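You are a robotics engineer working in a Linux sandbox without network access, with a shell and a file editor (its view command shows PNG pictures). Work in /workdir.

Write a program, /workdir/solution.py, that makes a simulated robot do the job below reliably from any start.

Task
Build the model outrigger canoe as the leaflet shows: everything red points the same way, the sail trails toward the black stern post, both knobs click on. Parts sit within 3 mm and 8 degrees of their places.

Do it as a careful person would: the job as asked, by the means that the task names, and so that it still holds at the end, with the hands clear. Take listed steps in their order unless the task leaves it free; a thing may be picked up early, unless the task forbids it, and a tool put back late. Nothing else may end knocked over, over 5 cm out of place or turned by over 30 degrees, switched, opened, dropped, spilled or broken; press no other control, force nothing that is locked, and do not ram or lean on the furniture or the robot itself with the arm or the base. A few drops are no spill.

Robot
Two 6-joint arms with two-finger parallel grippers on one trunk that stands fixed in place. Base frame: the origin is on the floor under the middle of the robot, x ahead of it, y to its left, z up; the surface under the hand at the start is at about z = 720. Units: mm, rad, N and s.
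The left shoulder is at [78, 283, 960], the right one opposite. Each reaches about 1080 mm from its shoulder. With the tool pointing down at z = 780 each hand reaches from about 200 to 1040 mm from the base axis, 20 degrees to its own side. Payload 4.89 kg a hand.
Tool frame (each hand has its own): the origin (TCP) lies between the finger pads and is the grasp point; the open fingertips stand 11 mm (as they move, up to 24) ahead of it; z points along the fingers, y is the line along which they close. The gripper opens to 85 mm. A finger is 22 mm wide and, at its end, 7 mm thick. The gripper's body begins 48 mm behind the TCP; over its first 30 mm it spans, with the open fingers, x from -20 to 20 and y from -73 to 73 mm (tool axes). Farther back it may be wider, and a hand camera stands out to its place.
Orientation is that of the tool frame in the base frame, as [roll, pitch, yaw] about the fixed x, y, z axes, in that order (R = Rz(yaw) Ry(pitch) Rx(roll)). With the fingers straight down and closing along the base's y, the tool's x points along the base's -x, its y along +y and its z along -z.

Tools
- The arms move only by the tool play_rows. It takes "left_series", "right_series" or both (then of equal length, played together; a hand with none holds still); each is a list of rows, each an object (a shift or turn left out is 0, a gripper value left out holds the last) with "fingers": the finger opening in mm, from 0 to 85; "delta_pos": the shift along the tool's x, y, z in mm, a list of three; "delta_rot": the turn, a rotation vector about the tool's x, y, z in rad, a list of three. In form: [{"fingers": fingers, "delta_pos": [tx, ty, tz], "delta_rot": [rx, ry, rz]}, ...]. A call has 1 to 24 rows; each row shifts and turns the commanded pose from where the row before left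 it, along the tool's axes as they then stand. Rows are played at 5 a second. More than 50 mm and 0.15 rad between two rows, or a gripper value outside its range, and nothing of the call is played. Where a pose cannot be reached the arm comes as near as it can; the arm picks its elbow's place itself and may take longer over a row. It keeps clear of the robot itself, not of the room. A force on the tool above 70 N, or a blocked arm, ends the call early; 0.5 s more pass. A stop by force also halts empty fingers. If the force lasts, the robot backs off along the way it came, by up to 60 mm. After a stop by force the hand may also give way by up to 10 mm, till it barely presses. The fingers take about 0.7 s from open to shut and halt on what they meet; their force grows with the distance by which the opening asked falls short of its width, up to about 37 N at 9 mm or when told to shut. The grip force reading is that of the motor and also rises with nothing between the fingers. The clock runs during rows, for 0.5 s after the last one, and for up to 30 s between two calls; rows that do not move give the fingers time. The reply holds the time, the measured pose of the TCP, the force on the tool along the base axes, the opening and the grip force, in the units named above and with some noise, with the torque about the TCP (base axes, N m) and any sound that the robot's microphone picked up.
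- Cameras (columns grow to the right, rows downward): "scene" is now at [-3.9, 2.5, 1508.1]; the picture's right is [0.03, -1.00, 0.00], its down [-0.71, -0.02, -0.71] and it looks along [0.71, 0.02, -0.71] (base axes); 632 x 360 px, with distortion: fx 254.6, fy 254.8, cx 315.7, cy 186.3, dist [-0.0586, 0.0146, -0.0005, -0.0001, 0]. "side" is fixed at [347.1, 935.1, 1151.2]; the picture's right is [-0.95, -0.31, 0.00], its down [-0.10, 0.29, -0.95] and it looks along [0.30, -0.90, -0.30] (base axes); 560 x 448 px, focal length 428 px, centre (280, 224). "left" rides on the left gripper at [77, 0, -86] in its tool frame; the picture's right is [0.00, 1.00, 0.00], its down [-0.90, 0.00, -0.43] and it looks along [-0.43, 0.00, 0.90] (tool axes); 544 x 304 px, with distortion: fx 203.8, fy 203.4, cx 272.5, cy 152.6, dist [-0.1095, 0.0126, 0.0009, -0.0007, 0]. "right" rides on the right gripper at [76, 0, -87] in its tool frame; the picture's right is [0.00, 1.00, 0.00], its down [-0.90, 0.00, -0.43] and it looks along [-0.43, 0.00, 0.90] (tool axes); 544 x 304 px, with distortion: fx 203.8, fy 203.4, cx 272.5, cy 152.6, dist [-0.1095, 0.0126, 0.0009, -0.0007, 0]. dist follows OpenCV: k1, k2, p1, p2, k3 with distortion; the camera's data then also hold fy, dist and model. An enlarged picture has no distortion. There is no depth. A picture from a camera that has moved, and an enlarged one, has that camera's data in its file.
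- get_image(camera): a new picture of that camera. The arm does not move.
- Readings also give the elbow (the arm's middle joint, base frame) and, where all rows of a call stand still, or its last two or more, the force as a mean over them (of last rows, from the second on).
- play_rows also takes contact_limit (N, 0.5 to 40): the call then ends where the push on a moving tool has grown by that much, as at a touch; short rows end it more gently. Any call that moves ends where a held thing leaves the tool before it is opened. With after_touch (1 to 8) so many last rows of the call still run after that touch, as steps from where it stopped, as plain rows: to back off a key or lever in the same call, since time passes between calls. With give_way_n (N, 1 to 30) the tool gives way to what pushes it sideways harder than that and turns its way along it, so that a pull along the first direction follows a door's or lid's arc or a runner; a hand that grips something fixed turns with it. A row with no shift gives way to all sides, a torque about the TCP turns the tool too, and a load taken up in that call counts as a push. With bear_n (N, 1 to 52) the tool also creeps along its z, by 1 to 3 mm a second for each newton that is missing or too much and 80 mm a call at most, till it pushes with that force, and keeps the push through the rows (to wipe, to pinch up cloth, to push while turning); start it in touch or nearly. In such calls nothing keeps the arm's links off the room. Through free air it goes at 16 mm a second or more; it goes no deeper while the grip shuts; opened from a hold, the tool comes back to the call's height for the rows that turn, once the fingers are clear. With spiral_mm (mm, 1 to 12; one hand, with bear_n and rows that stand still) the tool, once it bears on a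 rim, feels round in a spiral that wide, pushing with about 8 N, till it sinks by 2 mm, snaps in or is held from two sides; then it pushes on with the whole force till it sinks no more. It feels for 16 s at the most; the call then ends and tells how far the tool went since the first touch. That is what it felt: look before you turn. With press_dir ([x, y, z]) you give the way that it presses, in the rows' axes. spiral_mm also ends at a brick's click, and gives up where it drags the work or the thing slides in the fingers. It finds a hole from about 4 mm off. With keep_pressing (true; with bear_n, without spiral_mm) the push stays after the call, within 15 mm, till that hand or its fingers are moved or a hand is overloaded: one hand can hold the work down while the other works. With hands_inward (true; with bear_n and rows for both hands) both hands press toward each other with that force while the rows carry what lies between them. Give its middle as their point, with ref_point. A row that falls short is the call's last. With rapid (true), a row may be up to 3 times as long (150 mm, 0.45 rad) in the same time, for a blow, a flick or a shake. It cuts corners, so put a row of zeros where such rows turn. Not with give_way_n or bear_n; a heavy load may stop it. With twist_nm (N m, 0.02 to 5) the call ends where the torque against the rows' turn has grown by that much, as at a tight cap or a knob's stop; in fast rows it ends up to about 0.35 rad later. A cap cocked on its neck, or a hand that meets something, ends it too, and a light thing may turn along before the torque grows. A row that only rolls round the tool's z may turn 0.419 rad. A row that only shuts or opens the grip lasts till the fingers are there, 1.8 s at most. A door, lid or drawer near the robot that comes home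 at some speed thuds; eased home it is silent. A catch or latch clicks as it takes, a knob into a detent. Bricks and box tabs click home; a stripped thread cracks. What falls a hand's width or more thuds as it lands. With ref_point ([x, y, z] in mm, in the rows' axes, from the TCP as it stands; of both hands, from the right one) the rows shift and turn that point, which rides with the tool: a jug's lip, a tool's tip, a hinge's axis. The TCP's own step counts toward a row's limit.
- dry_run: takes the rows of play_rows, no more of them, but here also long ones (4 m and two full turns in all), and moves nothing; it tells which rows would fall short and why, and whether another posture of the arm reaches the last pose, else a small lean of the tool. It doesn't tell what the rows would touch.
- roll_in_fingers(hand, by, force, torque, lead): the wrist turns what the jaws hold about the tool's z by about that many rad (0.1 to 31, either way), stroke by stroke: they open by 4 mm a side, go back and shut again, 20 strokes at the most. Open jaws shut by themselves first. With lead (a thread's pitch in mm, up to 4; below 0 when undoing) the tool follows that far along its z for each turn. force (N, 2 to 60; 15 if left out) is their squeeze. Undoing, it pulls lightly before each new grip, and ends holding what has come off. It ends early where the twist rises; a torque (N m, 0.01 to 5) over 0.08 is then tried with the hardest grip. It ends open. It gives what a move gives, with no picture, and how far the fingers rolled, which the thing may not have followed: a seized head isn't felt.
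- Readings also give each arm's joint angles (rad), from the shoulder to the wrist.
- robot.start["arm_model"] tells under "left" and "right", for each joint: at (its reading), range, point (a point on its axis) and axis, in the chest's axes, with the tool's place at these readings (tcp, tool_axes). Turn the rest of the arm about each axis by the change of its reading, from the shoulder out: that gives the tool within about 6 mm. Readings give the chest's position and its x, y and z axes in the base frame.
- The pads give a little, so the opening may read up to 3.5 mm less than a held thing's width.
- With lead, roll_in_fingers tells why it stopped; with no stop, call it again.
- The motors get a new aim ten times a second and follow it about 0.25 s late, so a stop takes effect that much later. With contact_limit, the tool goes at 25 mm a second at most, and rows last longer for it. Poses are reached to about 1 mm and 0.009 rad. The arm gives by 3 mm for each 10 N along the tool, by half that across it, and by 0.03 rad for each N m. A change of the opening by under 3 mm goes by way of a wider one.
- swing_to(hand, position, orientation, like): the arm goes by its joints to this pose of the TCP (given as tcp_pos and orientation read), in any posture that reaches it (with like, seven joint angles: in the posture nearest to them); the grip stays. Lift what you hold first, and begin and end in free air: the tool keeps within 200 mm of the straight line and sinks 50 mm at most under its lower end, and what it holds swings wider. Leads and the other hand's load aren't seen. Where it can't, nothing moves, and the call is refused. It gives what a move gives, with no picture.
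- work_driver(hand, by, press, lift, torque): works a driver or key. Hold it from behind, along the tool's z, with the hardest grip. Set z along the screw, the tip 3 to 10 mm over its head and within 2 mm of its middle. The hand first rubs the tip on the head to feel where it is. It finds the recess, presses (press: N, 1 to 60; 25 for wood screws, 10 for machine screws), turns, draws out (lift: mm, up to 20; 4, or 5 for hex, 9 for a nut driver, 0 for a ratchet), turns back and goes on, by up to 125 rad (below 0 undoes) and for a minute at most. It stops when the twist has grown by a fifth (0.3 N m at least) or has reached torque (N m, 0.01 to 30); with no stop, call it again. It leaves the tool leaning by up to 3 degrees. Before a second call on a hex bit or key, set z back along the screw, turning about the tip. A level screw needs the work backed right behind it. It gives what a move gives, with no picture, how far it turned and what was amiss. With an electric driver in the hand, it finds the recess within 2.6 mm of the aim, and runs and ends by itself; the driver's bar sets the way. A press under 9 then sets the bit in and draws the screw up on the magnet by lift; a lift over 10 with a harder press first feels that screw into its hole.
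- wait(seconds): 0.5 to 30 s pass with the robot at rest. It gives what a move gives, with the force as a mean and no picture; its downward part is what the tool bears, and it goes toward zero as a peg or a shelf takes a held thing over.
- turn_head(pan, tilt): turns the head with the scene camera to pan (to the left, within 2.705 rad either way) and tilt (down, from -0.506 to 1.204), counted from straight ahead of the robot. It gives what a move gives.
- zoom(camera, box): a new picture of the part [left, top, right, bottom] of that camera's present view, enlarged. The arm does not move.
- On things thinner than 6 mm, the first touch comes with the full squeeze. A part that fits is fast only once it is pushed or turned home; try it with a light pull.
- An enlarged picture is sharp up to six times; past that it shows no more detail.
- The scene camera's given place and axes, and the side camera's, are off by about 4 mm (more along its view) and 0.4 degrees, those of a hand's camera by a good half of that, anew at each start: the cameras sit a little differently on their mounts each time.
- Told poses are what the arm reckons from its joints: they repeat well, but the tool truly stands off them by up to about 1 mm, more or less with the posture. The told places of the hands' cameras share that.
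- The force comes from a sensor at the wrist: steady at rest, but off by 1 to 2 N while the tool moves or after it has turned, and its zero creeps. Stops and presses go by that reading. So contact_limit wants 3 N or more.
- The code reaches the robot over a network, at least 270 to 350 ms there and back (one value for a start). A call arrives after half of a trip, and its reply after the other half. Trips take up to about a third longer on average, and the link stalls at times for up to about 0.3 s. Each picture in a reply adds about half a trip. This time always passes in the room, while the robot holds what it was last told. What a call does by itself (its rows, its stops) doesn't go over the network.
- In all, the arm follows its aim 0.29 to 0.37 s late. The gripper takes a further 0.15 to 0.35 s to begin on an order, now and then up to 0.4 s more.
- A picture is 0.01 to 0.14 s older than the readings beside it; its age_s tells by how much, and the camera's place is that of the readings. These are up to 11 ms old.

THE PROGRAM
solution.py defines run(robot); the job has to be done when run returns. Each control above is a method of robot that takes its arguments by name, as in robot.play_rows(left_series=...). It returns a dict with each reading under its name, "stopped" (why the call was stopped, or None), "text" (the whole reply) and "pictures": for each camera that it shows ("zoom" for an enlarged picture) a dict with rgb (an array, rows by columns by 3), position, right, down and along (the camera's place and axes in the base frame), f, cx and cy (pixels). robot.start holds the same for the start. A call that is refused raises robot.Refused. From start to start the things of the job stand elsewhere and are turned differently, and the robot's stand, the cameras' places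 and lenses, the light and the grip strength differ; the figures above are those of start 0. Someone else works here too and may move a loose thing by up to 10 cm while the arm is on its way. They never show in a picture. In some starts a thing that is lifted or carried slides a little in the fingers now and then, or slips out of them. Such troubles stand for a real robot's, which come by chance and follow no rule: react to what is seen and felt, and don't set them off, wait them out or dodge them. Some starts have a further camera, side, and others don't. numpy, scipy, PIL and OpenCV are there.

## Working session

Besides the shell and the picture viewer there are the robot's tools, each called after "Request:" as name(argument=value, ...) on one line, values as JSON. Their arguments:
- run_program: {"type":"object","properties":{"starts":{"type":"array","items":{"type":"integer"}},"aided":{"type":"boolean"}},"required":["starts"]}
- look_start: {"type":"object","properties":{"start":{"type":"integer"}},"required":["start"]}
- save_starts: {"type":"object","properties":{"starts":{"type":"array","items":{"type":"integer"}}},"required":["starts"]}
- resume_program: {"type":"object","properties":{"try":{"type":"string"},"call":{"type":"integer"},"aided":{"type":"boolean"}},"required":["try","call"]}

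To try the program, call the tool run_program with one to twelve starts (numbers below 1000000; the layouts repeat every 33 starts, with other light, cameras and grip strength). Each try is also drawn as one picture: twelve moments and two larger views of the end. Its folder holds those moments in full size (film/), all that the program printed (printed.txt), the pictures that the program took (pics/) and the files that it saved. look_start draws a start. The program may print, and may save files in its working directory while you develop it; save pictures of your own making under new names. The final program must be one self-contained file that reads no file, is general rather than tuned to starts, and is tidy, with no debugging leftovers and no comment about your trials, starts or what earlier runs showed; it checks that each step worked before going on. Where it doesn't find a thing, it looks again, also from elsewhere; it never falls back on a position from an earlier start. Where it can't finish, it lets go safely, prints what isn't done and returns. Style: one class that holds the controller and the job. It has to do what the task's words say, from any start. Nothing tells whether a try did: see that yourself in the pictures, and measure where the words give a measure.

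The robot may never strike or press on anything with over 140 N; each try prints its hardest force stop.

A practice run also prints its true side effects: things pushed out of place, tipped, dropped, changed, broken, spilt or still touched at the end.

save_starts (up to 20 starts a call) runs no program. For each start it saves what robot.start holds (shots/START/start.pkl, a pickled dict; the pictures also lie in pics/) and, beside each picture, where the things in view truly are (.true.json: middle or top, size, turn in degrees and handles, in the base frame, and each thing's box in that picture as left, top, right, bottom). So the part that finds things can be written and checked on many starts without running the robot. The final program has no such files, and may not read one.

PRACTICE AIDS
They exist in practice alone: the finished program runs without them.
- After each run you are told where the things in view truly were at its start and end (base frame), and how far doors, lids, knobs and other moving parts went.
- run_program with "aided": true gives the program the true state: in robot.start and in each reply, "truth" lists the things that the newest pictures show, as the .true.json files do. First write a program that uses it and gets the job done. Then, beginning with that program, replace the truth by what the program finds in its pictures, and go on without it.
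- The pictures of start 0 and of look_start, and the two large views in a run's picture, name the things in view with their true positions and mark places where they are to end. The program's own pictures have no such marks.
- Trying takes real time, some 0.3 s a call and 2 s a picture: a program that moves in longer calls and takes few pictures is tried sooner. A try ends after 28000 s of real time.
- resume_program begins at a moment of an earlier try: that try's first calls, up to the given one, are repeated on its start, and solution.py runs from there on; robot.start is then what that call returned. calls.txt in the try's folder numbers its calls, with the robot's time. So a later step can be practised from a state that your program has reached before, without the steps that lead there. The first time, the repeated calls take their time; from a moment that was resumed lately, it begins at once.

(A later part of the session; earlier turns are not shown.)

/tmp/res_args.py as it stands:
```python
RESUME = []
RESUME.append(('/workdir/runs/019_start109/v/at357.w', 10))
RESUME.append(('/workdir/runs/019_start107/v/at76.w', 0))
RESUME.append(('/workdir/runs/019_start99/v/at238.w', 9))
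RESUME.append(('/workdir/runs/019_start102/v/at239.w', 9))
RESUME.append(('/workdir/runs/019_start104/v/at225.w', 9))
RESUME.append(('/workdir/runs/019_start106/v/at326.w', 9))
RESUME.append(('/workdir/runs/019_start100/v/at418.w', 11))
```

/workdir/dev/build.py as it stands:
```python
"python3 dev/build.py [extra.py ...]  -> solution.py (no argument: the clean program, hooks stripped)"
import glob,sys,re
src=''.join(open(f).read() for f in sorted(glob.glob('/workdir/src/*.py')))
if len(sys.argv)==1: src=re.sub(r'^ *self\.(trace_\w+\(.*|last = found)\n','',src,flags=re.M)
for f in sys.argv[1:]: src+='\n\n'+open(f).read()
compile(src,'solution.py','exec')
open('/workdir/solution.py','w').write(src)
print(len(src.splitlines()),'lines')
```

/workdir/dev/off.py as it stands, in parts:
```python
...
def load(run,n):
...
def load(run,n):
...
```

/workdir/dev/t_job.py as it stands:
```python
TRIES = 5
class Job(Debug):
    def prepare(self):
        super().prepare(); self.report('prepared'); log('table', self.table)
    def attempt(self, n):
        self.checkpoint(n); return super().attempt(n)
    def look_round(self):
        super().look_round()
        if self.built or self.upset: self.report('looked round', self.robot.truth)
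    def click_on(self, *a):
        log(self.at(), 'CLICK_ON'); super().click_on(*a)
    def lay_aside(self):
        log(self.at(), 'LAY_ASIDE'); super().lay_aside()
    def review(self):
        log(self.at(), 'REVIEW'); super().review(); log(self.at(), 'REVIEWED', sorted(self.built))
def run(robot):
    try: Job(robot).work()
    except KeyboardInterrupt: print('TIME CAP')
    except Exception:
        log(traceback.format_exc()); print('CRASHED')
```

```bash
cd /workdir && grep -n "VERIFY\|TROUBLE\|PICK\|EXAMINED\|STEP" runs/025_start31/log.txt | cut -c1-220 | tail -50; echo; for f in runs/02[0-3]*/log.txt runs/01[6-9]*/log.txt; do awk '/STEP 11/{s=1} s&&/VERIFY/&&!r{print FILENAME, $0} /REVIEW/{if(s)r=1}' $f; done | cut -c1-200 | head -120
```

```text
27:[39 t=1056 c=44]   VERIFY True [0.2,0.1,-0.1] [-0.1,0.3,0.0]° b 0.76 seen 0.86 goal-truth [ 0.  -0.4  0.3] yaw -90 tilt 0 | hull [0.5,0.9,0.2] s0.75
28:[39 t=1056 c=44]   VERIFY True [0.1,-0.1,-0.1] [0.0,0.9,-0.4]° b 0.89 seen 0.85 goal-truth [ 0.2 -0.5  0.3] yaw 90 tilt 0 | hull [0.1,0.2,0.0] s0.73
29:[39 t=1056 c=44]   VERIFY True [-0.2,0.2,0.2] [0.2,-0.2,0.1]° b 0.74 seen 1.00 goal-truth [ 0.7 -1.1 -0.2] yaw 76 tilt 0 | hull [0.0,0.0,0.0] s0.75
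30:[39 t=1056 c=44]   VERIFY True [0.0,0.1,0.1] [0.0,0.1,0.0]° b 0.73 seen 1.00 goal-truth [ 0.6 -1.1 -0.2] yaw -84 tilt 0 | hull [0.0,0.0,0.0] s0.75
31:[39 t=1056 c=45]   VERIFY True [0.2,-0.1,-0.2] [-0.1,-0.1,-0.4]° b 0.89 seen 0.99 goal-truth [ 1.  -0.1  0.8] yaw 90 tilt 0 | hull [0.0,0.0,0.0] s0.73
32:[39 t=1056 c=45]   VERIFY True [-0.4,0.4,0.2] [0.5,0.0,0.4]° b 0.81 seen 0.95 goal-truth [ 0.2 -1.5  0.8] yaw -89 tilt 0 | hull [0.0,-0.1,0.0] s0.74
33:[39 t=1056 c=45]   VERIFY True [0.6,-0.4,-0.2] [-0.4,-0.8,-0.5]° b 0.79 seen 0.96 goal-truth [ 0.2 -0.1  0.3] yaw -90 tilt 0 | hull [0.0,0.0,0.0] s0.73
34:[39 t=1056 c=45]   VERIFY True [1.1,-0.4,-0.7] [1.8,-2.1,0.1]° b 0.74 seen 0.82 goal-truth [ 2.3 -1.1 -0.2] yaw -135 tilt 3 | hull [0.0,0.0,0.0] s0.76
36:[39 t=1056 c=45] STEP 11 sail
37:[46 t=1099 c=80] EXAMINED sail close [800. 130. 732.] merits ['0.50', '0.50'] at [799.6 130.5 731.6] up [ 0.2  1.  -0. ]  err [-0.4  1.5 -0.4] yaw -179 tilt 92
38:[52 t=1143 c=113] EXAMINED sail close [800. 131. 732.] merits ['0.60', '0.60'] at [799.9 129.6 731.8] up [ 0.2  1.  -0. ]  err [-0.1  0.6 -0.2] yaw -179 tilt 92
39:[58 t=1185 c=141] EXAMINED sail close [800. 130. 732.] merits ['0.57', '0.57'] at [800.1 130.  732. ] up [ 0.2  1.  -0. ]  err [0.1 1.  0. ] yaw -179 tilt 92
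40:[64 t=1224 c=171] EXAMINED sail close [800. 130. 732.] merits ['0.53', '0.53'] at [799.6 130.1 732.4] up [ 0.2  1.  -0. ]  err [-0.4  1.1  0.4] yaw -179 tilt 92
41:[67 t=1241 c=172] PICK sail left cost 21.5 hand_over w 4.4 tilt 14 at [799.7 131.4 732.3] b 0.60 err [-0.3  2.4  0.3]
51:[97 t=1311 c=175]   VERIFY True [-0.3,-1.3,-0.1] [1.4,-1.0,0.7]° b 0.63 seen 0.06 goal-truth [ 3.4 -1.4  0.7] yaw -89 tilt 5 | hull [0.2,0.0,-0.3] s0.61
52:[100 t=1321 c=176]   VERIFY True [0.0,-1.7,0.1] [-0.6,-0.4,2.4]° b 0.26 seen 1.00 goal-truth [ 2.7 -0.2  0.7] yaw -89 tilt 5 | hull [-1.3,-0.7,-0.3] s0.66
53:[102 t=1324 c=176]   VERIFY True [-0.5,-0.9,-0.8] [0.8,-0.2,1.0]° b 0.55 seen 0.99 goal-truth [ 3.2 -0.   0.7] yaw -89 tilt 5 | hull [-0.1,0.4,-0.3] s0.69
54:[102 t=1324 c=182] TROUBLE the sail is not in its place ['build', 'insert', 'verify']
66:[113 t=1337 c=185]   VERIFY True [-0.1,0.2,-0.1] [0.9,-0.2,-0.3]° b 0.92 seen 0.95 goal-truth [ 0.3 -0.9  0.3] yaw -90 tilt 0 | hull [0.0,0.0,0.0] s0.71
67:[113 t=1337 c=185]   VERIFY True [-0.2,-0.1,-0.1] [0.2,-0.8,-0.1]° b 0.81 seen 0.22 goal-truth [ 0.7 -0.9  0.3] yaw 169 tilt 0 | hull [0.0,0.0,0.0] s0.75
68:[115 t=1350 c=186]   VERIFY True [0.0,0.2,0.0] [0.1,0.0,0.0]° b 0.74 seen 0.60 goal-truth [-0.4  0.5  0.3] yaw 169 tilt 0 | hull [-1.3,-1.1,-0.7] s0.63
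69:[115 t=1350 c=186]   VERIFY True [-0.4,-0.2,-0.1] [0.1,-0.2,0.1]° b 0.72 seen 0.31 goal-truth [ 0.5 -0.8  0.3] yaw -172 tilt 0 | hull [1.3,1.0,0.1] s0.75
70:[117 t=1354 c=187]   VERIFY True [-0.3,0.2,0.1] [0.1,0.1,-0.1]° b 0.66 seen 0.60 goal-truth [-0.1 -0.9  0.3] yaw -172 tilt 0 | hull [0.1,-0.6,-1.5] s0.57
71:[117 t=1354 c=187]   VERIFY True [0.2,0.1,-0.1] [-0.1,0.3,0.0]° b 0.74 seen 0.86 goal-truth [-0.  -0.4  0.3] yaw -90 tilt 0 | hull [-0.1,0.6,0.1] s0.75
72:[117 t=1354 c=187]   VERIFY True [0.1,-0.1,-0.1] [0.0,0.8,-0.4]° b 0.89 seen 0.85 goal-truth [ 0.2 -0.4  0.3] yaw 90 tilt 0 | hull [0.0,0.2,0.0] s0.74
73:[117 t=1354 c=188]   VERIFY True [-0.3,0.1,0.2] [0.1,0.1,0.0]° b 0.81 seen 1.00 goal-truth [ 0.7 -1.1 -0.2] yaw 76 tilt 0 | hull [0.0,0.0,0.0] s0.75
74:[117 t=1354 c=188]   VERIFY True [0.1,0.1,0.1] [0.0,0.1,0.0]° b 0.79 seen 1.00 goal-truth [ 0.6 -1.1 -0.2] yaw -84 tilt 0 | hull [0.0,0.0,0.0] s0.76
75:[117 t=1354 c=188]   VERIFY True [-0.3,0.1,0.0] [-0.3,0.4,0.5]° b 0.86 seen 0.99 goal-truth [-0.  -1.1  0.8] yaw 91 tilt 0 | hull [0.0,0.0,0.0] s0.75
76:[117 t=1354 c=189]   VERIFY True [-0.4,0.4,0.2] [0.4,0.0,0.3]° b 0.81 seen 0.95 goal-truth [ 0.2 -1.5  0.8] yaw -89 tilt 0 | hull [0.0,-0.1,0.0] s0.75
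77:[117 t=1354 c=189]   VERIFY True [0.6,-0.4,-0.2] [-0.4,-0.8,-0.5]° b 0.78 seen 0.96 goal-truth [ 0.1 -0.1  0.3] yaw -90 tilt 0 | hull [0.0,0.1,0.0] s0.74
78:[117 t=1354 c=189]   VERIFY True [-0.8,0.0,0.0] [0.0,-0.8,-0.3]° b 0.62 seen 0.41 goal-truth [ 1.3 -3.1 -0.2] yaw -135 tilt 3 | hull [0.0,0.0,0.0] s0.76
80:[117 t=1354 c=189] STEP 11 sail
81:[122 t=1370 c=189] PICK sail right cost 4.8 None w 18.0 tilt 34 at [726.2 154.1 947.4] b 0.70 err [-0.8  0.1  0.4]
89:[139 t=1400 c=191]   VERIFY True [-0.9,-0.5,-0.4] [0.2,-1.0,0.1]° b 0.70 seen 0.31 goal-truth [-0.4 -0.8  0.7] yaw -90 tilt 5 | hull [-0.2,-0.1,-0.4] s0.68
90:[142 t=1410 c=191]   VERIFY True [0.0,0.6,0.0] [0.5,-0.2,0.3]° b 0.52 seen 1.00 goal-truth [-0.6 -0.4  0.7] yaw -90 tilt 5 | hull [-0.4,-0.3,-0.3] s0.67
91:[144 t=1414 c=192]   VERIFY True [-0.3,-0.5,-0.3] [0.4,-0.3,-0.3]° b 0.72 seen 0.98 goal-truth [0.6 0.1 0.7] yaw -90 tilt 5 | hull [-0.5,1.1,-0.3] s0.69
93:[146 t=1420 c=192]   VERIFY True [0.0,0.3,0.0] [0.9,-0.1,-0.3]° b 0.91 seen 0.94 goal-truth [-0.2  1.5  0.3] yaw -90 tilt 0 | hull [0.0,-0.1,0.0] s0.69
94:[146 t=1420 c=192]   VERIFY True [0.1,0.0,0.0] [0.2,-0.9,0.0]° b 0.78 seen 0.23 goal-truth [0.1 1.6 0.3] yaw 169 tilt 0 | hull [-0.1,0.0,0.0] s0.72
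95:[148 t=1425 c=193]   VERIFY True [1.0,0.2,0.4] [0.2,-0.8,0.0]° b 0.80 seen 0.56 goal-truth [-0.7  1.3  0.3] yaw 169 tilt 0 | hull [0.3,-0.8,-0.1] s0.53
96:[148 t=1425 c=193]   VERIFY True [0.0,0.0,0.0] [0.1,0.1,0.0]° b 0.74 seen 0.33 goal-truth [0.3 1.6 0.3] yaw -172 tilt 0 | hull [-0.2,0.7,0.2] s0.70
97:[150 t=1429 c=194]   VERIFY True [0.0,0.3,0.4] [0.0,0.1,0.0]° b 0.78 seen 0.61 goal-truth [-0.7 -0.   0.3] yaw -172 tilt 0 | hull [1.6,-0.9,-0.8] s0.56
98:[150 t=1429 c=194]   VERIFY True [0.4,0.2,0.0] [-0.2,0.5,0.2]° b 0.73 seen 0.86 goal-truth [-0.4  1.8  0.3] yaw -90 tilt 0 | hull [-1.5,0.8,0.3] s0.72
99:[150 t=1429 c=194]   VERIFY True [0.5,-0.1,-0.1] [-0.1,0.9,-0.4]° b 0.88 seen 0.85 goal-truth [-0.5  1.9  0.3] yaw 90 tilt 0 | hull [-0.1,0.3,0.0] s0.72
100:[150 t=1429 c=194]   VERIFY True [0.0,0.2,0.3] [-0.1,0.8,-0.1]° b 0.84 seen 1.00 goal-truth [ 0.5  1.1 -0.2] yaw 76 tilt 0 | hull [0.1,0.0,0.0] s0.71
101:[150 t=1429 c=195]   VERIFY True [0.4,0.0,0.0] [0.0,0.2,0.0]° b 0.80 seen 1.00 goal-truth [ 0.   1.1 -0.2] yaw -84 tilt 0 | hull [0.0,0.0,0.0] s0.73
102:[150 t=1429 c=195]   VERIFY True [-0.1,0.2,-0.1] [-0.4,0.2,0.7]° b 0.85 seen 0.99 goal-truth [-0.3  1.1  0.8] yaw 91 tilt 0 | hull [0.0,0.0,0.0] s0.72
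103:[150 t=1429 c=195]   VERIFY True [0.1,0.3,0.0] [0.4,-0.1,0.2]° b 0.81 seen 0.95 goal-truth [-0.6  0.7  0.8] yaw -89 tilt 0 | hull [0.0,-0.1,0.0] s0.72
104:[150 t=1429 c=195]   VERIFY True [0.8,0.0,0.0] [-0.6,-0.6,-0.4]° b 0.79 seen 0.96 goal-truth [-0.   2.2  0.3] yaw -90 tilt 0 | hull [-0.1,-0.2,0.0] s0.72
105:[150 t=1429 c=196]   VERIFY True [-1.1,0.0,0.0] [0.0,-0.8,-0.7]° b 0.60 seen 0.42 goal-truth [ 0.9 -1.  -0.2] yaw -136 tilt 3 | hull [0.1,0.0,0.0] s0.73
106:[150 t=1429 c=196]   VERIFY True [-0.6,-0.3,-0.2] [-0.2,-0.4,-0.1]° b 0.81 seen 1.00 goal-truth [ 0.8 -0.3  0.7] yaw -90 tilt 5 | hull [0.3,0.1,0.0] s0.75

runs/023_start21/log.txt [370 t=839 c=112]   VERIFY True [0.2,0.1,0.5] [-0.5,0.9,-0.9]° b 0.86 seen 0.18 goal-truth [-3.1  0.6 -0.3] yaw -92 tilt 5 | hull [0.3,-0.1,-0.1] s0.75
runs/023_start21/log.txt [372 t=844 c=112]   VERIFY True [0.0,1.7,0.0] [0.7,-0.2,-3.5]° b 0.42 seen 1.00 goal-truth [-3.2  0.7 -0.3] yaw -92 tilt 5 | hull [-0.1,-0.1,-0.1] s0.76
runs/023_start21/log.txt [374 t=848 c=113]   VERIFY True [0.1,0.3,0.4] [-0.3,1.0,-2.6]° b 0.60 seen 1.00 goal-truth [-3.1  0.4 -0.3] yaw -92 tilt 5 | hull [0.3,0.2,0.1] s0.72
runs/023_start26/log.txt [311 t=783 c=120]   VERIFY True [0.0,0.5,-0.1] [-0.4,-0.1,-0.1]° b 0.79 seen 0.34 goal-truth [-1.5  1.4 -0.2] yaw -90 tilt 5 | hull [-0.2,-0.2,-0.2] s0.76
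runs/023_start26/log.txt [313 t=789 c=121]   VERIFY True [0.3,0.4,0.0] [0.2,0.6,0.0]° b 0.49 seen 1.00 goal-truth [-0.1  0.2 -0.2] yaw -90 tilt 5 | hull [1.2,1.1,-0.1] s0.73
runs/023_start26/log.txt [315 t=793 c=122]   VERIFY True [-0.1,0.5,-0.2] [0.3,-0.5,0.0]° b 0.62 seen 0.99 goal-truth [-0.6  0.3 -0.2] yaw -90 tilt 5 | hull [-0.1,-0.4,-0.3] s0.73
runs/023_start59/log.txt [332 t=769 c=115]   VERIFY True [0.1,-0.6,-0.2] [0.8,-0.1,0.1]° b 0.77 seen 0.31 goal-truth [2.6 1.1 0. ] yaw -90 tilt 5 | hull [0.2,0.1,-0.4] s0.74
runs/023_start59/log.txt [334 t=775 c=116]   VERIFY True [-0.2,-0.3,0.1] [0.2,-1.1,0.5]° b 0.53 seen 1.00 goal-truth [2.5 0.9 0. ] yaw -90 tilt 5 | hull [0.1,-0.2,-0.1] s0.72
runs/023_start59/log.txt [336 t=778 c=116]   VERIFY True [0.1,-0.5,0.3] [0.4,0.5,0.6]° b 0.59 seen 1.00 goal-truth [2.6 0.7 0. ] yaw -90 tilt 5 | hull [0.3,0.1,-0.1] s0.69
runs/016_start13/log.txt [290 t=643 c=94]   VERIFY True [-0.6,0.4,0.0] [0.2,-0.3,0.1]° b 0.78 seen 0.36 goal-truth [-0.3 -2.   0.6] yaw -88 tilt 5 | hull [-0.1,0.0,-0.8] s0.76
runs/016_start13/log.txt [292 t=649 c=95]   VERIFY True [-0.1,0.5,0.0] [0.3,-0.6,1.2]° b 0.62 seen 1.00 goal-truth [ 1.5 -2.4  0.6] yaw -88 tilt 5 | hull [0.4,1.7,-0.3] s0.73
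runs/016_start13/log.txt [294 t=652 c=96]   VERIFY True [-0.9,0.5,0.2] [0.4,-0.5,1.6]° b 0.83 seen 0.98 goal-truth [ 2.  -2.3  0.6] yaw -88 tilt 5 | hull [-0.1,0.4,-0.5] s0.76
runs/016_start17/log.txt [408 t=934 c=122]   VERIFY True [0.0,-0.2,-0.2] [0.2,-0.2,0.0]° b 0.80 seen 0.31 goal-truth [ 0.4  0.4 -0.7] yaw -90 tilt 5 | hull [0.4,-0.1,-0.3] s0.71
runs/016_start17/log.txt [411 t=945 c=122]   VERIFY True [0.3,-0.3,-0.1] [0.0,0.5,-0.2]° b 0.54 seen 1.00 goal-truth [ 0.9  1.  -0.7] yaw -90 tilt 5 | hull [-0.7,0.3,-0.2] s0.75
runs/016_start18/log.txt [267 t=608 c=62]   VERIFY True [-0.1,0.4,0.3] [0.6,-0.3,-0.4]° b 0.85 seen 0.32 goal-truth [ 0.3  0.1 -0.9] yaw -92 tilt 5 | hull [0.3,0.0,-0.8] s0.67
runs/016_start18/log.txt [270 t=619 c=62]   VERIFY True [0.1,-1.6,0.0] [0.0,0.4,-1.5]° b 0.54 seen 1.00 goal-truth [ 0.5 -1.3 -0.9] yaw -92 tilt 5 | hull [1.5,0.4,0.0] s0.64
runs/016_start19/log.txt [301 t=681 c=84]   VERIFY True [-0.1,0.5,0.5] [0.0,0.4,-0.2]° b 0.86 seen 0.39 goal-truth [-2.7  1.1 -0.1] yaw -94 tilt 5 | hull [-0.8,-0.5,-0.6] s0.74
runs/016_start19/log.txt [304 t=691 c=84]   VERIFY True [0.3,0.2,0.2] [0.5,0.0,-3.1]° b 0.53 seen 1.00 goal-truth [-1.1  0.4 -0.1] yaw -94 tilt 5 | hull [0.7,1.6,0.0] s0.73
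runs/016_start33/log.txt [385 t=910 c=131]   VERIFY True [-0.8,0.1,-0.5] [0.3,-0.8,0.0]° b 0.72 seen 0.33 goal-truth [ 0.6  1.  -0.1] yaw -89 tilt 5 | hull [0.0,-0.4,-0.5] s0.67
runs/016_start33/log.txt [388 t=920 c=131]   VERIFY True [0.2,0.3,-0.1] [0.0,0.3,1.1]° b 0.57 seen 1.00 goal-truth [ 0.5  2.2 -0.1] yaw -89 tilt 5 | hull [-1.2,-0.3,-0.3] s0.75
runs/016_start36/log.txt [276 t=614 c=59]   VERIFY True [-0.5,1.1,0.4] [-0.3,-0.1,-0.8]° b 0.80 seen 0.33 goal-truth [-2.8  1.3 -0.1] yaw -92 tilt 5 | hull [-0.4,0.3,-0.4] s0.62
runs/016_start36/log.txt [279 t=624 c=59]   VERIFY True [0.2,0.9,0.3] [-0.2,0.5,-2.0]° b 0.50 seen 1.00 goal-truth [-2.9  1.2 -0.1] yaw -92 tilt 5 | hull [0.1,-0.4,-0.1] s0.74
runs/016_start38/log.txt [261 t=568 c=54]   VERIFY True [0.1,0.2,-0.1] [0.7,0.0,0.0]° b 0.76 seen 0.32 goal-truth [ 0.8 -0.4 -0.4] yaw -90 tilt 5 | hull [-0.6,-0.3,-0.3] s0.76
runs/016_start38/log.txt [263 t=574 c=55]   VERIFY False [0.1,-1.9,0.0] [-0.2,0.4,0.7]° b 0.51 seen 1.00 goal-truth [ 2.6 -1.2 -0.4] yaw -90 tilt 5 | hull [0.8,1.7,-0.2] s0.70
runs/016_start38/log.txt [265 t=578 c=55]   VERIFY True [-0.3,-0.2,0.2] [0.6,0.2,0.1]° b 0.57 seen 1.00 goal-truth [ 2.  -1.1 -0.4] yaw -90 tilt 5 | hull [-0.1,-0.5,0.1] s0.73
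runs/016_start39/log.txt [270 t=606 c=64]   VERIFY True [-0.6,0.1,-0.9] [0.2,-0.7,0.1]° b 0.81 seen 0.34 goal-truth [ 0.7  1.4 -0.5] yaw -89 tilt 5 | hull [0.4,0.1,0.0] s0.67
runs/016_start39/log.txt [273 t=617 c=64]   VERIFY True [0.0,0.6,-0.1] [0.2,0.2,0.4]° b 0.58 seen 1.00 goal-truth [-0.2  0.3 -0.5] yaw -89 tilt 5 | hull [1.1,-0.9,0.1] s0.72
runs/016_start4/log.txt [324 t=797 c=136]   VERIFY True [0.1,-0.3,0.3] [0.5,0.1,0.0]° b 0.78 seen 0.33 goal-truth [ 0.8 -0.2  0. ] yaw -91 tilt 5 | hull [0.8,0.1,-0.1] s0.76
runs/016_start4/log.txt [326 t=803 c=137]   VERIFY True [0.1,0.1,0.1] [0.1,0.2,-0.7]° b 0.59 seen 1.00 goal-truth [0.5 1.6 0. ] yaw -91 tilt 5 | hull [-1.8,-0.4,0.0] s0.73
runs/016_start40/log.txt [288 t=689 c=81]   VERIFY True [-0.3,0.4,-0.5] [0.2,-0.4,0.1]° b 0.81 seen 0.31 goal-truth [ 0.1  1.2 -0.1] yaw -90 tilt 5 | hull [-0.1,0.0,-0.5] s0.75
runs/016_start40/log.txt [290 t=695 c=81]   VERIFY True [-0.1,-1.3,0.1] [-0.3,-1.0,0.0]° b 0.57 seen 1.00 goal-truth [ 1.7  1.  -0.1] yaw -90 tilt 5 | hull [0.2,1.3,-0.2] s0.70
runs/016_start42/log.txt [329 t=710 c=101]   VERIFY True [-0.4,-0.1,0.5] [0.1,-0.3,0.0]° b 0.82 seen 0.33 goal-truth [-0.1 -1.3  1.2] yaw -90 tilt 5 | hull [0.6,-0.2,-1.1] s0.70
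runs/016_start42/log.txt [332 t=720 c=102]   VERIFY True [0.2,0.1,0.0] [0.2,0.4,-0.5]° b 0.41 seen 1.00 goal-truth [-0.6 -1.8  1.2] yaw -90 tilt 5 | hull [0.6,-0.6,-0.5] s0.73
runs/017_start33/log.txt [289 t=662 c=71]   VERIFY True [-0.7,0.2,-0.6] [-0.4,-0.7,-0.1]° b 0.73 seen 0.32 goal-truth [-1.4  1.3 -0.1] yaw -90 tilt 5 | hull [0.1,0.0,-0.3] s0.70
runs/017_start33/log.txt [292 t=673 c=72]   VERIFY False [0.2,2.0,0.0] [0.2,0.3,0.2]° b 0.44 seen 1.00 goal-truth [-1.8  2.6 -0.1] yaw -90 tilt 5 | hull [-1.3,-0.4,-0.4] s0.72
runs/017_start33/log.txt [294 t=677 c=72]   VERIFY True [-0.1,0.1,0.0] [-0.8,0.5,0.5]° b 0.63 seen 0.93 goal-truth [-2.   1.5 -0.1] yaw -90 tilt 5 | hull [1.1,-0.2,-0.3] s0.78
runs/017_start34/log.txt [289 t=630 c=76]   VERIFY True [-0.3,0.5,-0.1] [0.1,0.0,0.0]° b 0.78 seen 0.32 goal-truth [-0.8 -0.9  0.8] yaw -90 tilt 5 | hull [0.1,-0.2,-0.2] s0.74
runs/017_start34/log.txt [292 t=640 c=76]   VERIFY True [0.1,-0.5,-0.1] [0.2,-0.2,-0.3]° b 0.53 seen 1.00 goal-truth [ 0.4 -0.8  0.8] yaw -90 tilt 5 | hull [-0.1,1.1,-0.1] s0.72
runs/017_start35/log.txt [318 t=743 c=84]   VERIFY True [-0.4,0.3,-0.4] [-0.3,-0.2,-1.1]° b 0.83 seen 0.33 goal-truth [-0.3  0.9  0. ] yaw -88 tilt 5 | hull [0.0,0.2,-0.1] s0.73
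runs/017_start35/log.txt [321 t=754 c=85]   VERIFY True [0.3,-0.3,-0.2] [-0.9,0.6,1.3]° b 0.55 seen 1.00 goal-truth [-0.8  1.9  0. ] yaw -88 tilt 5 | hull [-1.0,-0.7,-0.3] s0.75
runs/017_start43/log.txt [268 t=583 c=70]   VERIFY True [-0.3,0.3,0.3] [0.4,-0.1,-0.2]° b 0.85 seen 0.18 goal-truth [ 0.4 -1.7  0.6] yaw -90 tilt 5 | hull [-0.3,-0.2,-0.2] s0.70
runs/017_start43/log.txt [270 t=588 c=70]   VERIFY True [-0.1,-1.8,0.1] [-0.6,-0.9,-0.1]° b 0.48 seen 1.00 goal-truth [ 0.5 -2.2  0.6] yaw -90 tilt 5 | hull [0.5,0.1,-0.1] s0.74
runs/017_start45/log.txt [293 t=678 c=77]   VERIFY True [-0.6,0.0,0.0] [0.0,0.1,0.0]° b 0.86 seen 0.15 goal-truth [0.5 0.8 0. ] yaw -91 tilt 5 | hull [0.2,0.0,-0.3] s0.72
runs/017_start45/log.txt [295 t=684 c=78]   VERIFY True [0.1,-0.2,0.1] [0.2,0.3,-0.9]° b 0.50 seen 1.00 goal-truth [-0.1  1.1  0. ] yaw -91 tilt 5 | hull [-0.4,-0.4,0.0] s0.66
runs/017_start46/log.txt [263 t=563 c=64]   VERIFY True [0.0,-0.2,0.1] [0.2,0.2,0.0]° b 0.74 seen 0.32 goal-truth [ 0.4 -1.7  1. ] yaw -90 tilt 5 | hull [-0.1,0.3,-0.6] s0.73
runs/017_start46/log.txt [265 t=569 c=65]   VERIFY True [0.0,-0.4,0.1] [-0.2,-0.1,0.8]° b 0.49 seen 1.00 goal-truth [ 0.5 -0.8  1. ] yaw -90 tilt 5 | hull [-0.9,0.1,-0.3] s0.68
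runs/017_start46/log.txt [267 t=574 c=65]   VERIFY True [-0.4,-0.7,0.1] [-0.3,-0.4,0.3]° b 0.51 seen 0.95 goal-truth [ 1.1 -1.7  1. ] yaw -90 tilt 5 | hull [0.9,0.5,-0.2] s0.70
runs/017_start47/log.txt [428 t=1092 c=185]   VERIFY True [-0.6,0.3,-0.3] [0.0,0.0,1.3]° b 0.74 seen 0.30 goal-truth [ 1.6  1.2 -0.3] yaw -89 tilt 5 | hull [-0.2,0.0,0.0] s0.62
runs/017_start47/log.txt [431 t=1102 c=186]   VERIFY True [0.2,0.4,0.0] [0.0,0.8,1.2]° b 0.57 seen 1.00 goal-truth [ 1.2  0.6 -0.3] yaw -89 tilt 5 | hull [0.6,-0.3,0.1] s0.65
runs/017_start47/log.txt [433 t=1106 c=187]   VERIFY True [-0.2,0.0,0.3] [0.5,0.9,1.0]° b 0.50 seen 1.00 goal-truth [ 1.4  0.3 -0.3] yaw -89 tilt 5 | hull [0.3,0.2,0.1] s0.69
runs/017_start48/log.txt [402 t=964 c=144]   VERIFY True [-0.5,0.4,0.1] [-0.1,-0.6,-0.2]° b 0.70 seen 0.32 goal-truth [ 0.6 -0.5  1. ] yaw -89 tilt 5 | hull [-0.3,0.3,-0.2] s0.73
runs/017_start48/log.txt [405 t=975 c=145]   VERIFY True [0.0,0.8,0.0] [0.2,-0.1,0.9]° b 0.63 seen 1.00 goal-truth [ 0.5 -0.7  1. ] yaw -89 tilt 5 | hull [0.3,-0.2,-0.4] s0.68
runs/017_start50/log.txt [284 t=674 c=66]   VERIFY True [-0.1,0.0,0.1] [-0.3,-0.1,-0.1]° b 0.77 seen 0.34 goal-truth [-0.5  1.1  0.3] yaw -90 tilt 5 | hull [0.2,0.3,-0.5] s0.74
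runs/017_start50/log.txt [287 t=685 c=66]   VERIFY True [0.3,-0.5,0.1] [-0.4,0.3,-0.3]° b 0.60 seen 1.00 goal-truth [0.2 1.2 0.3] yaw -90 tilt 5 | hull [-0.1,0.4,-0.4] s0.73
runs/017_start51/log.txt [289 t=659 c=72]   VERIFY True [-0.9,1.1,0.4] [-0.4,-0.5,-0.7]° b 0.82 seen 0.36 goal-truth [-2.4 -1.4  0.9] yaw -91 tilt 5 | hull [-0.7,-0.5,-0.7] s0.68
runs/017_start51/log.txt [292 t=671 c=73]   VERIFY False [0.1,2.1,0.0] [0.6,0.6,-1.8]° b 0.46 seen 1.00 goal-truth [-2.6 -0.7  0.9] yaw -91 tilt 5 | hull [-0.7,-0.5,-0.2] s0.66
runs/017_start51/log.txt [294 t=675 c=73]   VERIFY True [-0.2,0.4,0.3] [-0.5,-0.4,-1.5]° b 0.72 seen 0.99 goal-truth [-2.6 -1.5  0.9] yaw -91 tilt 5 | hull [0.8,-0.1,-0.3] s0.70
runs/017_start52/log.txt [288 t=677 c=61]   VERIFY True [-0.7,1.2,0.1] [-0.4,0.0,-0.1]° b 0.78 seen 0.37 goal-truth [-1.9  1.1 -0.7] yaw -91 tilt 5 | hull [-0.3,-0.5,-0.5] s0.67
runs/017_start68/log.txt [281 t=638 c=64]   VERIFY True [-0.4,-0.1,-0.1] [0.4,-0.4,-0.1]° b 0.78 seen 0.31 goal-truth [ 1.6 -0.2 -0.2] yaw -90 tilt 5 | hull [0.2,0.2,-0.6] s0.70
runs/017_start68/log.txt [284 t=648 c=64]   VERIFY True [0.3,0.7,-0.1] [0.2,0.8,0.5]° b 0.48 seen 1.00 goal-truth [-1.   1.7 -0.2] yaw -90 tilt 5 | hull [-1.9,-2.6,-0.1] s0.64
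runs/018_start73/log.txt [353 t=840 c=158]   VERIFY True [-0.4,-0.5,-0.3] [0.1,-0.6,0.1]° b 0.76 seen 0.32 goal-truth [ 1.6  0.3 -0.2] yaw -89 tilt 5 | hull [0.3,-0.1,-0.1] s0.74
runs/018_start73/log.txt [355 t=846 c=159]   VERIFY True [0.4,-1.8,0.0] [-0.5,0.6,0.7]° b 0.57 seen 1.00 goal-truth [ 2.3 -0.  -0.2] yaw -89 tilt 5 | hull [0.4,0.7,0.0] s0.69
runs/018_start74/log.txt [346 t=812 c=155]   VERIFY True [-1.0,0.0,-0.7] [0.1,-1.0,0.1]° b 0.67 seen 0.31 goal-truth [-1.2 -1.7  0.9] yaw -92 tilt 5 | hull [-0.2,0.2,-0.3] s0.71
runs/018_start74/log.txt [348 t=818 c=155]   VERIFY True [0.0,-0.7,0.0] [0.4,-0.8,-2.7]° b 0.50 seen 1.00 goal-truth [-0.1 -1.7  0.9] yaw -92 tilt 5 | hull [0.0,1.0,0.0] s0.64
runs/018_start74/log.txt [350 t=822 c=156]   VERIFY True [-0.3,-0.2,0.3] [0.0,-0.1,0.0]° b 0.67 seen 0.83 goal-truth [-1.1 -2.   0.9] yaw -92 tilt 5 | hull [0.3,-1.0,-0.1] s0.63
runs/018_start78/log.txt [345 t=854 c=158]   VERIFY True [-0.9,0.2,0.4] [-0.1,-0.1,-0.2]° b 0.84 seen 0.17 goal-truth [-1.4 -1.6  0.9] yaw -91 tilt 5 | hull [-0.3,0.2,-0.5] s0.70
runs/018_start78/log.txt [347 t=860 c=159]   VERIFY True [0.0,-0.2,0.0] [0.1,-0.7,-0.9]° b 0.54 seen 1.00 goal-truth [-0.3 -1.3  0.9] yaw -91 tilt 5 | hull [-0.2,1.3,-0.1] s0.69
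runs/018_start79/log.txt [452 t=1171 c=297]   VERIFY True [-0.2,0.4,0.2] [0.4,-0.2,-0.1]° b 0.77 seen 0.30 goal-truth [ 1.2 -1.3  0.5] yaw -88 tilt 5 | hull [-0.2,-0.3,-0.7] s0.74
runs/018_start79/log.txt [454 t=1177 c=298]   VERIFY True [0.0,0.0,0.0] [0.1,0.1,2.0]° b 0.49 seen 1.00 goal-truth [ 3.3 -2.8  0.5] yaw -88 tilt 5 | hull [1.5,1.9,0.0] s0.72
runs/018_start81/log.txt [384 t=929 c=136]   VERIFY True [-0.3,0.2,-0.1] [-0.1,-0.4,-0.1]° b 0.76 seen 0.34 goal-truth [-1.   1.2 -0.2] yaw -90 tilt 5 | hull [0.3,-0.1,-0.3] s0.73
runs/018_start81/log.txt [387 t=939 c=137]   VERIFY True [0.2,0.1,0.1] [0.2,0.2,-0.4]° b 0.57 seen 1.00 goal-truth [ 0.5  1.4 -0.2] yaw -90 tilt 5 | hull [-0.2,1.3,-0.1] s0.73
runs/018_start83/log.txt [342 t=798 c=118]   VERIFY True [0.4,-0.3,0.3] [0.5,0.3,0.0]° b 0.82 seen 0.33 goal-truth [1.6 0.3 0. ] yaw -90 tilt 5 | hull [0.0,0.0,-0.1] s0.77
runs/018_start83/log.txt [345 t=809 c=119]   VERIFY True [0.0,0.3,0.0] [-0.2,0.1,0.0]° b 0.54 seen 1.00 goal-truth [-0.7  1.2  0. ] yaw -90 tilt 5 | hull [-0.8,-2.4,-0.4] s0.62
runs/018_start84/log.txt [335 t=861 c=172]   VERIFY True [-0.9,0.3,0.3] [0.2,-0.5,-0.4]° b 0.84 seen 0.31 goal-truth [-0.4 -0.1  0.8] yaw -91 tilt 5 | hull [-0.1,0.0,-0.5] s0.64
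runs/018_start84/log.txt [338 t=872 c=173]   VERIFY True [0.0,0.1,-0.2] [0.2,-0.3,-1.6]° b 0.50 seen 1.00 goal-truth [-0.3 -0.7  0.8] yaw -91 tilt 5 | hull [0.6,0.0,-0.1] s0.72
runs/018_start85/log.txt [387 t=950 c=179]   VERIFY True [0.1,1.3,0.3] [-0.4,0.3,0.3]° b 0.88 seen 0.18 goal-truth [-2.7  0.9 -0.5] yaw -90 tilt 5 | hull [-0.2,-0.1,0.6] s0.72
runs/018_start85/log.txt [391 t=963 c=179]   VERIFY True [0.3,0.6,-0.1] [0.1,0.6,-0.2]° b 0.46 seen 1.00 goal-truth [-2.1 -0.  -0.5] yaw -90 tilt 5 | hull [0.9,0.4,0.0] s0.73
runs/019_start100/log.txt [398 t=947 c=170]   VERIFY True [-0.1,-0.4,0.4] [0.6,0.9,-3.4]° b 0.87 seen 0.18 goal-truth [-2.9  1.5 -0.6] yaw -96 tilt 5 | hull [-0.2,0.3,-0.4] s0.75
runs/019_start100/log.txt [400 t=953 c=171]   VERIFY False [0.2,0.6,0.0] [0.7,0.4,-5.3]° b 0.55 seen 1.00 goal-truth [-3.1  2.1 -0.6] yaw -96 tilt 5 | hull [-0.6,-0.2,-0.4] s0.74
runs/019_start100/log.txt [402 t=957 c=172]   VERIFY False [-0.3,-0.2,0.3] [0.7,0.8,-5.8]° b 0.49 seen 1.00 goal-truth [-3.5  1.5 -0.6] yaw -96 tilt 5 | hull [0.6,-0.3,-0.2] s0.71
runs/019_start103/log.txt [457 t=1106 c=224]   VERIFY True [-0.5,0.6,-0.2] [-0.3,-0.4,-0.1]° b 0.83 seen 0.34 goal-truth [-2.2 -0.3  0.3] yaw -91 tilt 5 | hull [0.7,-0.1,-0.1] s0.76
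runs/019_start103/log.txt [459 t=1112 c=225]   VERIFY True [0.1,0.1,0.0] [0.1,-0.6,-1.6]° b 0.48 seen 1.00 goal-truth [-2.2 -1.4  0.3] yaw -91 tilt 5 | hull [1.1,-0.3,-0.1] s0.73
runs/019_start105/log.txt [350 t=814 c=141]   VERIFY True [-0.6,-0.2,0.0] [0.9,-0.7,0.3]° b 0.80 seen 0.33 goal-truth [ 4.7 -0.9  0.9] yaw -87 tilt 5 | hull [-0.4,-0.1,-0.1] s0.74
runs/019_start105/log.txt [353 t=825 c=141]   VERIFY True [-0.1,1.0,0.0] [0.6,0.0,2.2]° b 0.28 seen 1.00 goal-truth [4.2 0.1 0.9] yaw -87 tilt 5 | hull [-1.0,-0.9,-0.5] s0.59
runs/019_start105/log.txt [355 t=829 c=142]   VERIFY True [-0.2,-0.5,-0.3] [0.8,-0.6,-0.8]° b 0.45 seen 1.00 goal-truth [3.9 0.4 0.9] yaw -87 tilt 5 | hull [-0.3,-0.5,-0.9] s0.62
```

```bash
cd /workdir && cat dev/sails.py | head -30; ls runs/022_start20; cat dev/res.sh
```

```text
exec(open('/workdir/dev/off.py').read())
for run in sorted(sum((glob.glob(f'/workdir/runs/{g}') for g in sys.argv[1:]),[])):
    last=None; rows=[]
    for f in sorted(glob.glob(run+'/v/*.pkl')):
        d=pickle.load(open(f,'rb')); w=d['world']; s=[t for t in d['truth'] if t['name']=='sail']
        H=w['fixtures'].get('hull')
        fmt=lambda: '%s/%d/%d'%(','.join('%.0f'%a for a in apply(inv(H),s[0]['centre'])[:2]),s[0]['yaw']+90,s[0]['tilt'])
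        if w['held'] and w['held']['kind']=='sail' and s and 'measure_joint' in d['stack']:
            g=w['held']['grip']; last='%s az%d t%d '%(w['held']['hand'][0],np.degrees(np.arctan2(-g[1,2],-g[0,2])),np.degrees(np.arccos(-g[2,2])))+fmt(); rows=[]
        elif last and s and 11 in w['built'] and fmt() not in rows: rows.append(fmt())
    if last: print(os.path.basename(run).replace('_start','/'),last,'->',' '.join(rows[:4]))
calls.txt
film
film.png
pics
printed.txt
solution.py
#!/bin/bash
# res.sh RUN CALL LAST [RUN CALL LAST ...]: builds a program that goes on from the STEP checkpoint at that call
cd /workdir; echo "RESUME = []" > /tmp/res_args.py
while [ $# -gt 0 ]; do echo "RESUME.append(('/workdir/runs/$1/v/at$2.w', $3))" >> /tmp/res_args.py; grep "^\[$2 .*STEP" runs/$1/log.txt; grep "^ *$2[ :.]" runs/$1/calls.txt | cut -c1-80; shift 3; done
python3 dev/build.py dev/dbg.py dev/t_job.py /tmp/res_args.py dev/t_res.py $EXTRA
```

```bash
cd /workdir && cat > /tmp/sl.py <<'E'
import glob,pickle,numpy as np,os
rows=[]
for run in sorted(glob.glob('runs/01[6-9]*')+glob.glob('runs/02*')):
    fs=sorted(glob.glob(run+'/v/*.pkl'),key=lambda f:int(os.path.basename(f)[:-4]))
    for f in fs[::-1][:6]:
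        d=pickle.load(open(f,'rb')); T={t['name']:t for t in d['truth']}
        if 11 in d['world']['built'] and all(k in T for k in('sail','canoe hull','mast')):
            s,h,m=T['sail'],T['canoe hull'],T['mast']
            rows.append((os.path.basename(run),s['centre'][0]-h['centre'][0]-50,s['centre'][1]-h['centre'][1],s['yaw'],m['centre'][0]-h['centre'][0]-50,m['centre'][1]-h['centre'][1],m['tilt'],h['yaw'])); break
for r in rows: print('%s lat %.1f along %.1f yaw %s mast %.1f %.1f tilt %s hullyaw %s'%r)
a=np.array([r[1] for r in rows]); print(len(a),a.mean(),a.std(),(abs(a)>3).mean())
print(s)
E
python3 /tmp/sl.py
```

```text
016_start13 lat -1.0 along 27.0 yaw -88.0 mast 0.0 -24.0 tilt 3 hullyaw -90.0
016_start17 lat -1.0 along 25.0 yaw -90.0 mast 0.0 -24.0 tilt 3 hullyaw -90.0
016_start18 lat 0.0 along 27.0 yaw -92.0 mast 0.0 -24.0 tilt 3 hullyaw -90.0
016_start19 lat 2.0 along 25.0 yaw -94.0 mast 0.0 -24.0 tilt 177 hullyaw -90.0
016_start33 lat -1.0 along 25.0 yaw -89.0 mast 0.0 -25.0 tilt 3 hullyaw -90.0
016_start36 lat 3.0 along 25.0 yaw -92.0 mast 1.0 -24.0 tilt 3 hullyaw -90.0
016_start38 lat -2.0 along 26.0 yaw -90.0 mast 0.0 -24.0 tilt 3 hullyaw -90.0
016_start39 lat -1.0 along 25.0 yaw -89.0 mast 0.0 -24.0 tilt 3 hullyaw -90.0
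016_start4 lat -1.0 along 25.0 yaw -91.0 mast 0.0 -25.0 tilt 3 hullyaw -90.0
016_start40 lat -1.0 along 25.0 yaw -90.0 mast 0.0 -24.0 tilt 3 hullyaw -90.0
016_start42 lat 0.0 along 27.0 yaw -90.0 mast 0.0 -24.0 tilt 3 hullyaw -90.0
017_start33 lat 1.0 along 25.0 yaw -90.0 mast 0.0 -24.0 tilt 3 hullyaw -90.0
017_start34 lat 0.0 along 27.0 yaw -90.0 mast 0.0 -24.0 tilt 3 hullyaw -90.0
017_start35 lat 0.0 along 25.0 yaw -88.0 mast 0.0 -24.0 tilt 3 hullyaw -90.0
017_start43 lat -1.0 along 27.0 yaw -90.0 mast 1.0 -24.0 tilt 3 hullyaw -90.0
017_start45 lat 0.0 along 25.0 yaw -91.0 mast 0.0 -24.0 tilt 3 hullyaw -90.0
017_start46 lat 0.0 along 27.0 yaw -90.0 mast 0.0 -24.0 tilt 3 hullyaw -90.0
017_start47 lat -2.0 along 25.0 yaw -89.0 mast 0.0 -24.0 tilt 3 hullyaw -90.0
017_start48 lat -1.0 along 27.0 yaw -89.0 mast 0.0 -23.0 tilt 3 hullyaw -90.0
017_start50 lat 1.0 along 25.0 yaw -90.0 mast 0.0 -24.0 tilt 3 hullyaw -90.0
017_start51 lat 2.0 along 27.0 yaw -91.0 mast 1.0 -24.0 tilt 3 hullyaw -90.0
017_start52 lat 1.0 along 25.0 yaw -91.0 mast 0.0 -24.0 tilt 3 hullyaw -90.0
017_start68 lat -1.0 along 25.0 yaw -90.0 mast 0.0 -24.0 tilt 3 hullyaw -90.0
018_start73 lat -2.0 along 25.0 yaw -89.0 mast -1.0 -24.0 tilt 3 hullyaw -90.0
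018_start74 lat 1.0 along 27.0 yaw -92.0 mast 0.0 -24.0 tilt 3 hullyaw -90.0
018_start78 lat 2.0 along 27.0 yaw -91.0 mast 0.0 -24.0 tilt 3 hullyaw -90.0
018_start79 lat -2.0 along 27.0 yaw -88.0 mast 1.0 -24.0 tilt 3 hullyaw -90.0
018_start81 lat 1.0 along 25.0 yaw -90.0 mast 1.0 -24.0 tilt 177 hullyaw -90.0
018_start83 lat -1.0 along 25.0 yaw -90.0 mast 0.0 -24.0 tilt 3 hullyaw -90.0
018_start84 lat 0.0 along 27.0 yaw -91.0 mast 0.0 -23.0 tilt 3 hullyaw -90.0
018_start85 lat 1.0 along 25.0 yaw -90.0 mast 0.0 -24.0 tilt 3 hullyaw -90.0
019_start101 lat -1.0 along 26.0 yaw -89.0 mast 1.0 -24.0 tilt 3 hullyaw -90.0
019_start103 lat 1.0 along 27.0 yaw -91.0 mast 0.0 -24.0 tilt 3 hullyaw -90.0
019_start105 lat -5.0 along 27.0 yaw -87.0 mast -1.0 -24.0 tilt 3 hullyaw -90.0
019_start108 lat -2.0 along 25.0 yaw -87.0 mast 0.0 -24.0 tilt 3 hullyaw -90.0
019_start110 lat 1.0 along 25.0 yaw -90.0 mast 0.0 -24.0 tilt 3 hullyaw -90.0
023_start21 lat 3.0 along 25.0 yaw -92.0 mast 0.0 -24.0 tilt 3 hullyaw -90.0
023_start26 lat 1.0 along 25.0 yaw -90.0 mast 1.0 -24.0 tilt 3 hullyaw -90.0
023_start59 lat -2.0 along 25.0 yaw -90.0 mast 0.0 -24.0 tilt 3 hullyaw -90.0
025_start31 lat -1.0 along 28.0 yaw -90.0 mast -1.0 -23.0 tilt 3 hullyaw -90.0
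40 -0.2 1.5684387141358123 0.025
{'name': 'sail', 'centre': [730.0, 154.0, 947.0], 'size': [97.0, 18.0, 229.0], 'yaw': -90.0, 'tilt': 5, 'foot_top_z': [829.0, 1066.0]}
```

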